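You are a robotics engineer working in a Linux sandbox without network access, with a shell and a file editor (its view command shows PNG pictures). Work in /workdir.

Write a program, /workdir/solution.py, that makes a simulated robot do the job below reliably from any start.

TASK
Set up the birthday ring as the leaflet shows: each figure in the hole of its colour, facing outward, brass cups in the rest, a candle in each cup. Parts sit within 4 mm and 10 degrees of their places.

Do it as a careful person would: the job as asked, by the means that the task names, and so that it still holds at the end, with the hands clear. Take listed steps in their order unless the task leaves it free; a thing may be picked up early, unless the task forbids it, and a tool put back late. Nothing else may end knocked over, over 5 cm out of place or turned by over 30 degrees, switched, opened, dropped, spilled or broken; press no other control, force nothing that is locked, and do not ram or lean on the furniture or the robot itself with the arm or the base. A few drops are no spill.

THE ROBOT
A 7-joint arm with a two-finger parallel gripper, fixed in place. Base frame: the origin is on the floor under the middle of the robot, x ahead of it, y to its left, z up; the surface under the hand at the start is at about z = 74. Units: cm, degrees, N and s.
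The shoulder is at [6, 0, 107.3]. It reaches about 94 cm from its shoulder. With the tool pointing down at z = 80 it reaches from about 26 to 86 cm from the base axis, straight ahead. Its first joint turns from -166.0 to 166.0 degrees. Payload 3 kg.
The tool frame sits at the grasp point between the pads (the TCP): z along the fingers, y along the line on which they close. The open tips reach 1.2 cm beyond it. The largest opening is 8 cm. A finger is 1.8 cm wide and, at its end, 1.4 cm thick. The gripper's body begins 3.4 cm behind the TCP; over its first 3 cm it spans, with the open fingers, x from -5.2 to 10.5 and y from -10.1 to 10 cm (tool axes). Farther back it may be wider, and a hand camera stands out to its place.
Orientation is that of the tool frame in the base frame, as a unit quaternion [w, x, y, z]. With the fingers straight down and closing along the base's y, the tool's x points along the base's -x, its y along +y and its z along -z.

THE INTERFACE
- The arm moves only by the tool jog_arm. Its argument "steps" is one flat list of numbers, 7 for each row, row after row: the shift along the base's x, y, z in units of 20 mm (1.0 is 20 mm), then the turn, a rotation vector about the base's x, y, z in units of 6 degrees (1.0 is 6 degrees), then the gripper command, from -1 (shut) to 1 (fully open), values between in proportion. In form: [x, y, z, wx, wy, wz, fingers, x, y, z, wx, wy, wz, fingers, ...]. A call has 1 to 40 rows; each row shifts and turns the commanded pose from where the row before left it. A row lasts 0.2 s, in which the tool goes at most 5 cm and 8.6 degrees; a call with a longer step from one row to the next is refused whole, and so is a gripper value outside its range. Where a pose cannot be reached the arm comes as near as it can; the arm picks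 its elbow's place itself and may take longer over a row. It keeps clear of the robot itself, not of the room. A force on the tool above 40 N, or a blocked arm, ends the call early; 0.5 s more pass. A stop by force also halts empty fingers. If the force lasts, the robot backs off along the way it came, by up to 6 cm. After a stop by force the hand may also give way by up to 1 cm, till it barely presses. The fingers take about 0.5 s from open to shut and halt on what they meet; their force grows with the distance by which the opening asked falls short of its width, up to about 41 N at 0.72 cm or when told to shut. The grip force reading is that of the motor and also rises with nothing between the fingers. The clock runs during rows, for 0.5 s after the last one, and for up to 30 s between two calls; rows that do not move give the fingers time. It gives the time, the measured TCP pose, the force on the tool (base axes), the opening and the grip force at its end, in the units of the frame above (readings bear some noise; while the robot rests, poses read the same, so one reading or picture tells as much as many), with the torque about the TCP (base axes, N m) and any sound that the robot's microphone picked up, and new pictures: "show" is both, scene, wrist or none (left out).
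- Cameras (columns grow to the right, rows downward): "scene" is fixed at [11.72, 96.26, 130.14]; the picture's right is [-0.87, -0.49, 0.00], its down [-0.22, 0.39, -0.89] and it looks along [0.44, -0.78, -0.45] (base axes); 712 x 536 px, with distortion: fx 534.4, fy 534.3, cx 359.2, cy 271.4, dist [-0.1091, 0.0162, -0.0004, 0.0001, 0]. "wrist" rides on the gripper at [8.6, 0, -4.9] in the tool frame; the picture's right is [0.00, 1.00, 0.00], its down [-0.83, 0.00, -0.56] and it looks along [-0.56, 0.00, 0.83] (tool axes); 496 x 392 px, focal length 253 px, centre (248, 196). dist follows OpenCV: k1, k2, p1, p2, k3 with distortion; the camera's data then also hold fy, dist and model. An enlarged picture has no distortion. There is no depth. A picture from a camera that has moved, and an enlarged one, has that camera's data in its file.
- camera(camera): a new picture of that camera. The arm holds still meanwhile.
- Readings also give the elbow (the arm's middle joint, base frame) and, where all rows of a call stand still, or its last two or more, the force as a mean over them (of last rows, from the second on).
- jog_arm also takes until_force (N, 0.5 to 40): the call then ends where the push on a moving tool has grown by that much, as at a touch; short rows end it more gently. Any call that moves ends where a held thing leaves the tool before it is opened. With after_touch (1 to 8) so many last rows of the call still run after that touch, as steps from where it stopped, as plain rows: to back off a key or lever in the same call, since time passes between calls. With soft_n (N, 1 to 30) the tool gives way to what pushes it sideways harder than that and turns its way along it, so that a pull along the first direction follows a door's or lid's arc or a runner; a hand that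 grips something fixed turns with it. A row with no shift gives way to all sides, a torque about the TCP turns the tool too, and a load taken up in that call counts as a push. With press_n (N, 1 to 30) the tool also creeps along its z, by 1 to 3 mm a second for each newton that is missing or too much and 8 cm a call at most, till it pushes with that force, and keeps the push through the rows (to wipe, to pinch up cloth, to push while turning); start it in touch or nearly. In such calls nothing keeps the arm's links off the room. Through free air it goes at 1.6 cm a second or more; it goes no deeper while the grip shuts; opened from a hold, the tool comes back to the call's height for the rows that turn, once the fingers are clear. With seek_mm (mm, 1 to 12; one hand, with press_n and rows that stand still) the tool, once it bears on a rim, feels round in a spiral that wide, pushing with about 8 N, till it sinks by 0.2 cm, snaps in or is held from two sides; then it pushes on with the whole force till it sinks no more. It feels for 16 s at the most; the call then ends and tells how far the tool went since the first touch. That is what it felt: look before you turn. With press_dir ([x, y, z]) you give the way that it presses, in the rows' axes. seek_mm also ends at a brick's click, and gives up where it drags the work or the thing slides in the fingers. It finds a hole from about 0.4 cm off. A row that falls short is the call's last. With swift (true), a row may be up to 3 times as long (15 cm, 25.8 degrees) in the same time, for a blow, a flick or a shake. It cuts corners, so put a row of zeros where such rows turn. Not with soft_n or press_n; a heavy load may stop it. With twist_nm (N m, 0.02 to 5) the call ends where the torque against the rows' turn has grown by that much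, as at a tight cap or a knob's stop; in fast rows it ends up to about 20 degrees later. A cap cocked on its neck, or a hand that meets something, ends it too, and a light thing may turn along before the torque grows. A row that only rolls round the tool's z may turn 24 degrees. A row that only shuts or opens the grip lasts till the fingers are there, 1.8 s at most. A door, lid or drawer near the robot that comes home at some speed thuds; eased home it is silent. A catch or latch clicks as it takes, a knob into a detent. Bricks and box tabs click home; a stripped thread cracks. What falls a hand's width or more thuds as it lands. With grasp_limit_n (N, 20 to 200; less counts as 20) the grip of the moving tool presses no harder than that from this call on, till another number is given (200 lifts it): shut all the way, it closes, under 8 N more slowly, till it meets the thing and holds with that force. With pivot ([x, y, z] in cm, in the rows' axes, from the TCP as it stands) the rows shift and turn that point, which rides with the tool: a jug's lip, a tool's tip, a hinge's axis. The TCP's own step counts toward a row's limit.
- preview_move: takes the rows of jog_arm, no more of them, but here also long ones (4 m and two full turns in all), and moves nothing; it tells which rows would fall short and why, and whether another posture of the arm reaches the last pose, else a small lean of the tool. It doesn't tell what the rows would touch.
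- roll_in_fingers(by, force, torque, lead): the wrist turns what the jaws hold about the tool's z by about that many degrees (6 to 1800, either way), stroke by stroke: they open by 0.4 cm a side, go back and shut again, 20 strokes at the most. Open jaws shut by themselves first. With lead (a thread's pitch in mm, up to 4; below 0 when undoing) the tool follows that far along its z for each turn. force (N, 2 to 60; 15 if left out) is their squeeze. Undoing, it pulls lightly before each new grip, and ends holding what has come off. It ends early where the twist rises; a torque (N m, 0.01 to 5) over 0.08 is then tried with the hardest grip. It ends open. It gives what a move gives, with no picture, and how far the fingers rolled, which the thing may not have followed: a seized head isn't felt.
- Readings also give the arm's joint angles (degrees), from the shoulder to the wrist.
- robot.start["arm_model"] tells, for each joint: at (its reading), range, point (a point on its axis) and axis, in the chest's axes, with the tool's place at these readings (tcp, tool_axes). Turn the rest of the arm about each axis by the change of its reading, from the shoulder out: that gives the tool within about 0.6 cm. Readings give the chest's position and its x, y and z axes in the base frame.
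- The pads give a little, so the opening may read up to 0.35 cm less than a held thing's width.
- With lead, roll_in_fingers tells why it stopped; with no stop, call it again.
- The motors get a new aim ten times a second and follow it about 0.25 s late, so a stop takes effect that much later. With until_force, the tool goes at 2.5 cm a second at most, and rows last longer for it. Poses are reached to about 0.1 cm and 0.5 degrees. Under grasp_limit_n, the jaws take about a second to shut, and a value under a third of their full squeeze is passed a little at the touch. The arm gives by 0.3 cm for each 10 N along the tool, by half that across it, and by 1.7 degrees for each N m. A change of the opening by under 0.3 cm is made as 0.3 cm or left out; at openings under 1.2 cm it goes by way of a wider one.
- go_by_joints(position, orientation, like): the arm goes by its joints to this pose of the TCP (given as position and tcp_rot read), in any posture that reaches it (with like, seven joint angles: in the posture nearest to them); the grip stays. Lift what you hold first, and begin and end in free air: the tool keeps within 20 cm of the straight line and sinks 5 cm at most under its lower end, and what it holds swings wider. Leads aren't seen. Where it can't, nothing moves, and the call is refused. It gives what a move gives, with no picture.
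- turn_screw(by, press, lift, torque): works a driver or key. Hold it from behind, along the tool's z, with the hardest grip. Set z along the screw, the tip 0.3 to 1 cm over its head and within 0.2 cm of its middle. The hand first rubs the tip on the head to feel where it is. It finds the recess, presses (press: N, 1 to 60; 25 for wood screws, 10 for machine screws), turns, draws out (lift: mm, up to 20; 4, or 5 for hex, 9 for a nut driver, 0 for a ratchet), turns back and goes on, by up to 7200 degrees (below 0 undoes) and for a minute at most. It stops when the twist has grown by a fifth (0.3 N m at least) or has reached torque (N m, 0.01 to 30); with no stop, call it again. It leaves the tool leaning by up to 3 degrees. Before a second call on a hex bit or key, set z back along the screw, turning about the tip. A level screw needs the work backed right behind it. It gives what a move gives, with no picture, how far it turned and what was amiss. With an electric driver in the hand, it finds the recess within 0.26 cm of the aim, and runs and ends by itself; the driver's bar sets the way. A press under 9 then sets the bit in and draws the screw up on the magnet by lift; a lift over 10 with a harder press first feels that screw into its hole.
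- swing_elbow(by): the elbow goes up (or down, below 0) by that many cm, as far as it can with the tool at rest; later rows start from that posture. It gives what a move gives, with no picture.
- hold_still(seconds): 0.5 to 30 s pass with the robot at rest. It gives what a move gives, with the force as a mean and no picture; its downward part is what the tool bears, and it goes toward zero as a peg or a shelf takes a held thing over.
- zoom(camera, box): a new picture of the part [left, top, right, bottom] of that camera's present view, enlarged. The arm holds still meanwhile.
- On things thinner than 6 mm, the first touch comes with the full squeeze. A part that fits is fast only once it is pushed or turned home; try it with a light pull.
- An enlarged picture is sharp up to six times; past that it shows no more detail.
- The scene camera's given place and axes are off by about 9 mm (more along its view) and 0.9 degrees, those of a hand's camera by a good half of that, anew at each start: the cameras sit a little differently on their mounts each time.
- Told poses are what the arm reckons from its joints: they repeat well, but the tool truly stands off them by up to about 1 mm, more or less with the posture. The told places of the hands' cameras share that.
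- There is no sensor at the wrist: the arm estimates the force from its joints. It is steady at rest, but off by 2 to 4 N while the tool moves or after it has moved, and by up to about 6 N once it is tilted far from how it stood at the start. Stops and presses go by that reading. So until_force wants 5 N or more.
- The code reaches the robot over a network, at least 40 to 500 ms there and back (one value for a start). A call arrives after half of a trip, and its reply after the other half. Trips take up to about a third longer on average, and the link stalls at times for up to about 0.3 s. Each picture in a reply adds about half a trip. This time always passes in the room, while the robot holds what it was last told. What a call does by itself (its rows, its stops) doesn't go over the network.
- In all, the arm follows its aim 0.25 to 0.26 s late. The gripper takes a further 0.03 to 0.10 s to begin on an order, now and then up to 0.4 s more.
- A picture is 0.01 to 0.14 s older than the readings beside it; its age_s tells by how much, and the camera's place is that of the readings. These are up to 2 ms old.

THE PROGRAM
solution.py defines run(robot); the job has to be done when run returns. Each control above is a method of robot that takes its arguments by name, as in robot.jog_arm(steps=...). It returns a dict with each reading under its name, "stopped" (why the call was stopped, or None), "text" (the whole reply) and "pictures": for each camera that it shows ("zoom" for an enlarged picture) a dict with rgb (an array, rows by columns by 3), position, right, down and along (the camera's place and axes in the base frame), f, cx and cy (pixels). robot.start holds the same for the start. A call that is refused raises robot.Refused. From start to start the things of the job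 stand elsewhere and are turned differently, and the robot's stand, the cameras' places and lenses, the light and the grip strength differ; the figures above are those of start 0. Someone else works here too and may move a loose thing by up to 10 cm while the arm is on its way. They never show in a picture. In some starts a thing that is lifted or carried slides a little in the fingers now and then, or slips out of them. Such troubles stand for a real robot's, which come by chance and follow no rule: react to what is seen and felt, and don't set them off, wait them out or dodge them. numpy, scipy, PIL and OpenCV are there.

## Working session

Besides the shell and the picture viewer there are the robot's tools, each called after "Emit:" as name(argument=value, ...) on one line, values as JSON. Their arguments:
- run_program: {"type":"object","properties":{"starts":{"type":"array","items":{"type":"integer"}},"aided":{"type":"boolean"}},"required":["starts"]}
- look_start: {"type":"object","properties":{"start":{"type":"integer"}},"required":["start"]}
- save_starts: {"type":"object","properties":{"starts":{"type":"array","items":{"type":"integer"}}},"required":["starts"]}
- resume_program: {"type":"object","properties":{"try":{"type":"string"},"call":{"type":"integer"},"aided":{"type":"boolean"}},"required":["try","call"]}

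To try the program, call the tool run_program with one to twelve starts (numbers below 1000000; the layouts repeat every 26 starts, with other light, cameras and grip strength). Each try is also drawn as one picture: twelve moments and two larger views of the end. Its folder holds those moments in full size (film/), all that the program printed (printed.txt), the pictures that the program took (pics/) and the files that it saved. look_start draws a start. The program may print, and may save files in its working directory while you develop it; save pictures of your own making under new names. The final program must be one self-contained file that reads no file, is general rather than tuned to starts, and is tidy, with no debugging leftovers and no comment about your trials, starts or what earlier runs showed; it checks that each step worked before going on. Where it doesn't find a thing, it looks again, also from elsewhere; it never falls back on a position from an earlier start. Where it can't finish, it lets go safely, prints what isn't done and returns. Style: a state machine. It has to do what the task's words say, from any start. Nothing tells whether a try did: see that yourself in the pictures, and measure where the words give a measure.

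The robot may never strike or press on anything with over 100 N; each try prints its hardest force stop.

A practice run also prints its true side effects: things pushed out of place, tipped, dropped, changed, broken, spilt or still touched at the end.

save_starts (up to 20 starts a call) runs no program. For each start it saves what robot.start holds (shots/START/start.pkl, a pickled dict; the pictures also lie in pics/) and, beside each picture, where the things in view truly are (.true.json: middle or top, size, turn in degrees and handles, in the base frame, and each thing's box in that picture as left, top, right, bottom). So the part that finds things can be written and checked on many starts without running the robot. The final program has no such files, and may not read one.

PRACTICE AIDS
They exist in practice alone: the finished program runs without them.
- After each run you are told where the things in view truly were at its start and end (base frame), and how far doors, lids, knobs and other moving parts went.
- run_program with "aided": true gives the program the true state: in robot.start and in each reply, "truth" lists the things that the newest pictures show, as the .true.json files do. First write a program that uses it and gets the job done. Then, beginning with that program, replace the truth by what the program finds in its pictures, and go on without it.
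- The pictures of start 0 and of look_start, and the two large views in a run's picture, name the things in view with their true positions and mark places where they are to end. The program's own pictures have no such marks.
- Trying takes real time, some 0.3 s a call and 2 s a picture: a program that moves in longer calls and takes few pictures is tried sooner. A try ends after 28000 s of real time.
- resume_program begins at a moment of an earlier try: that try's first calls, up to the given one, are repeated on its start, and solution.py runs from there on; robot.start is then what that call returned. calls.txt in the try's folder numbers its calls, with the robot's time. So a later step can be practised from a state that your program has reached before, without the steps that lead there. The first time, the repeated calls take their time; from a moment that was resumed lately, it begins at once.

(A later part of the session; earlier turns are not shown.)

View /workdir/runs/030_start156021/film.png

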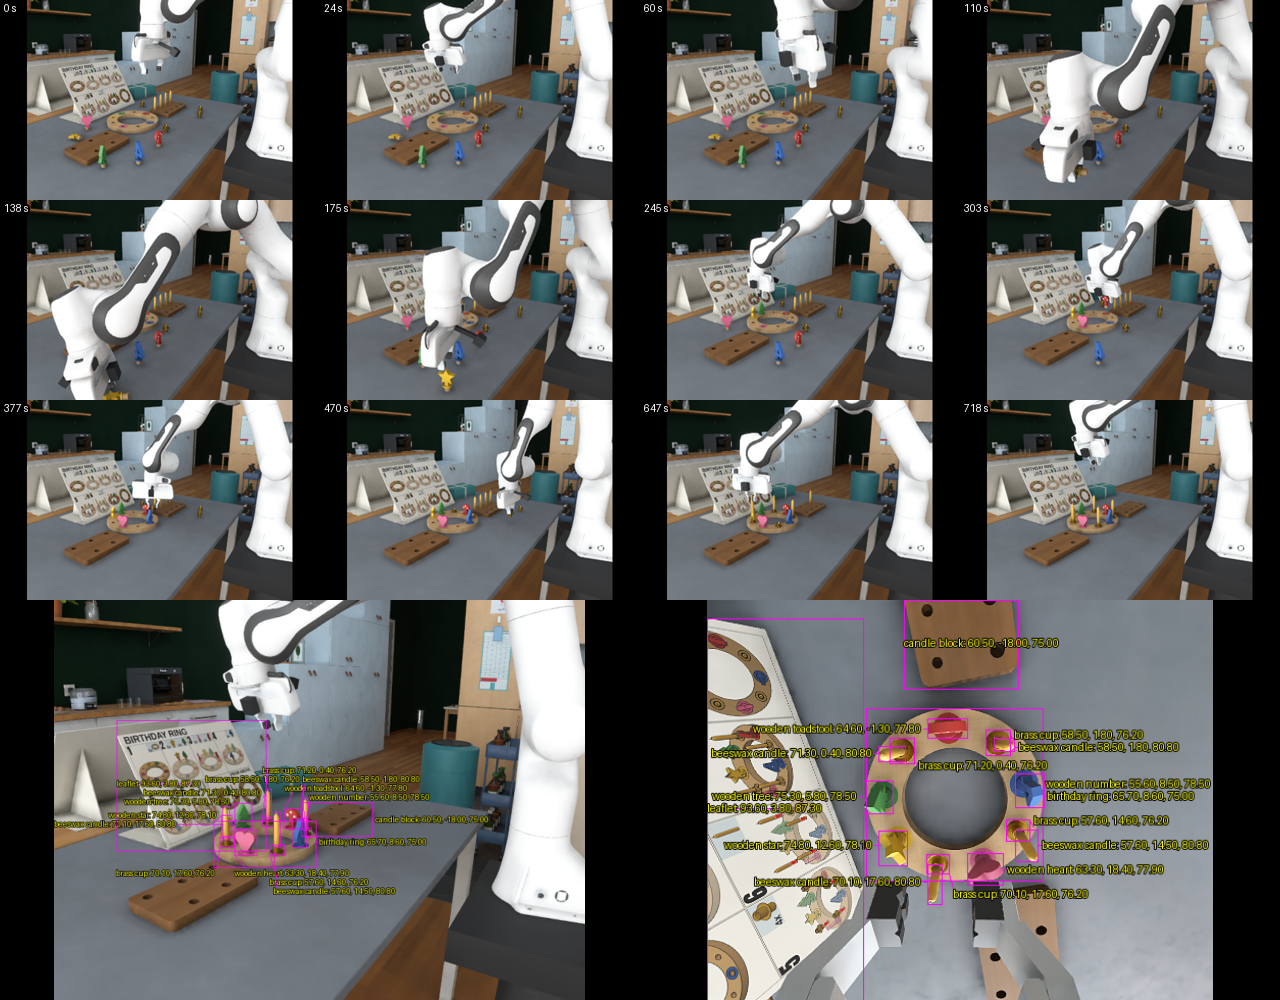

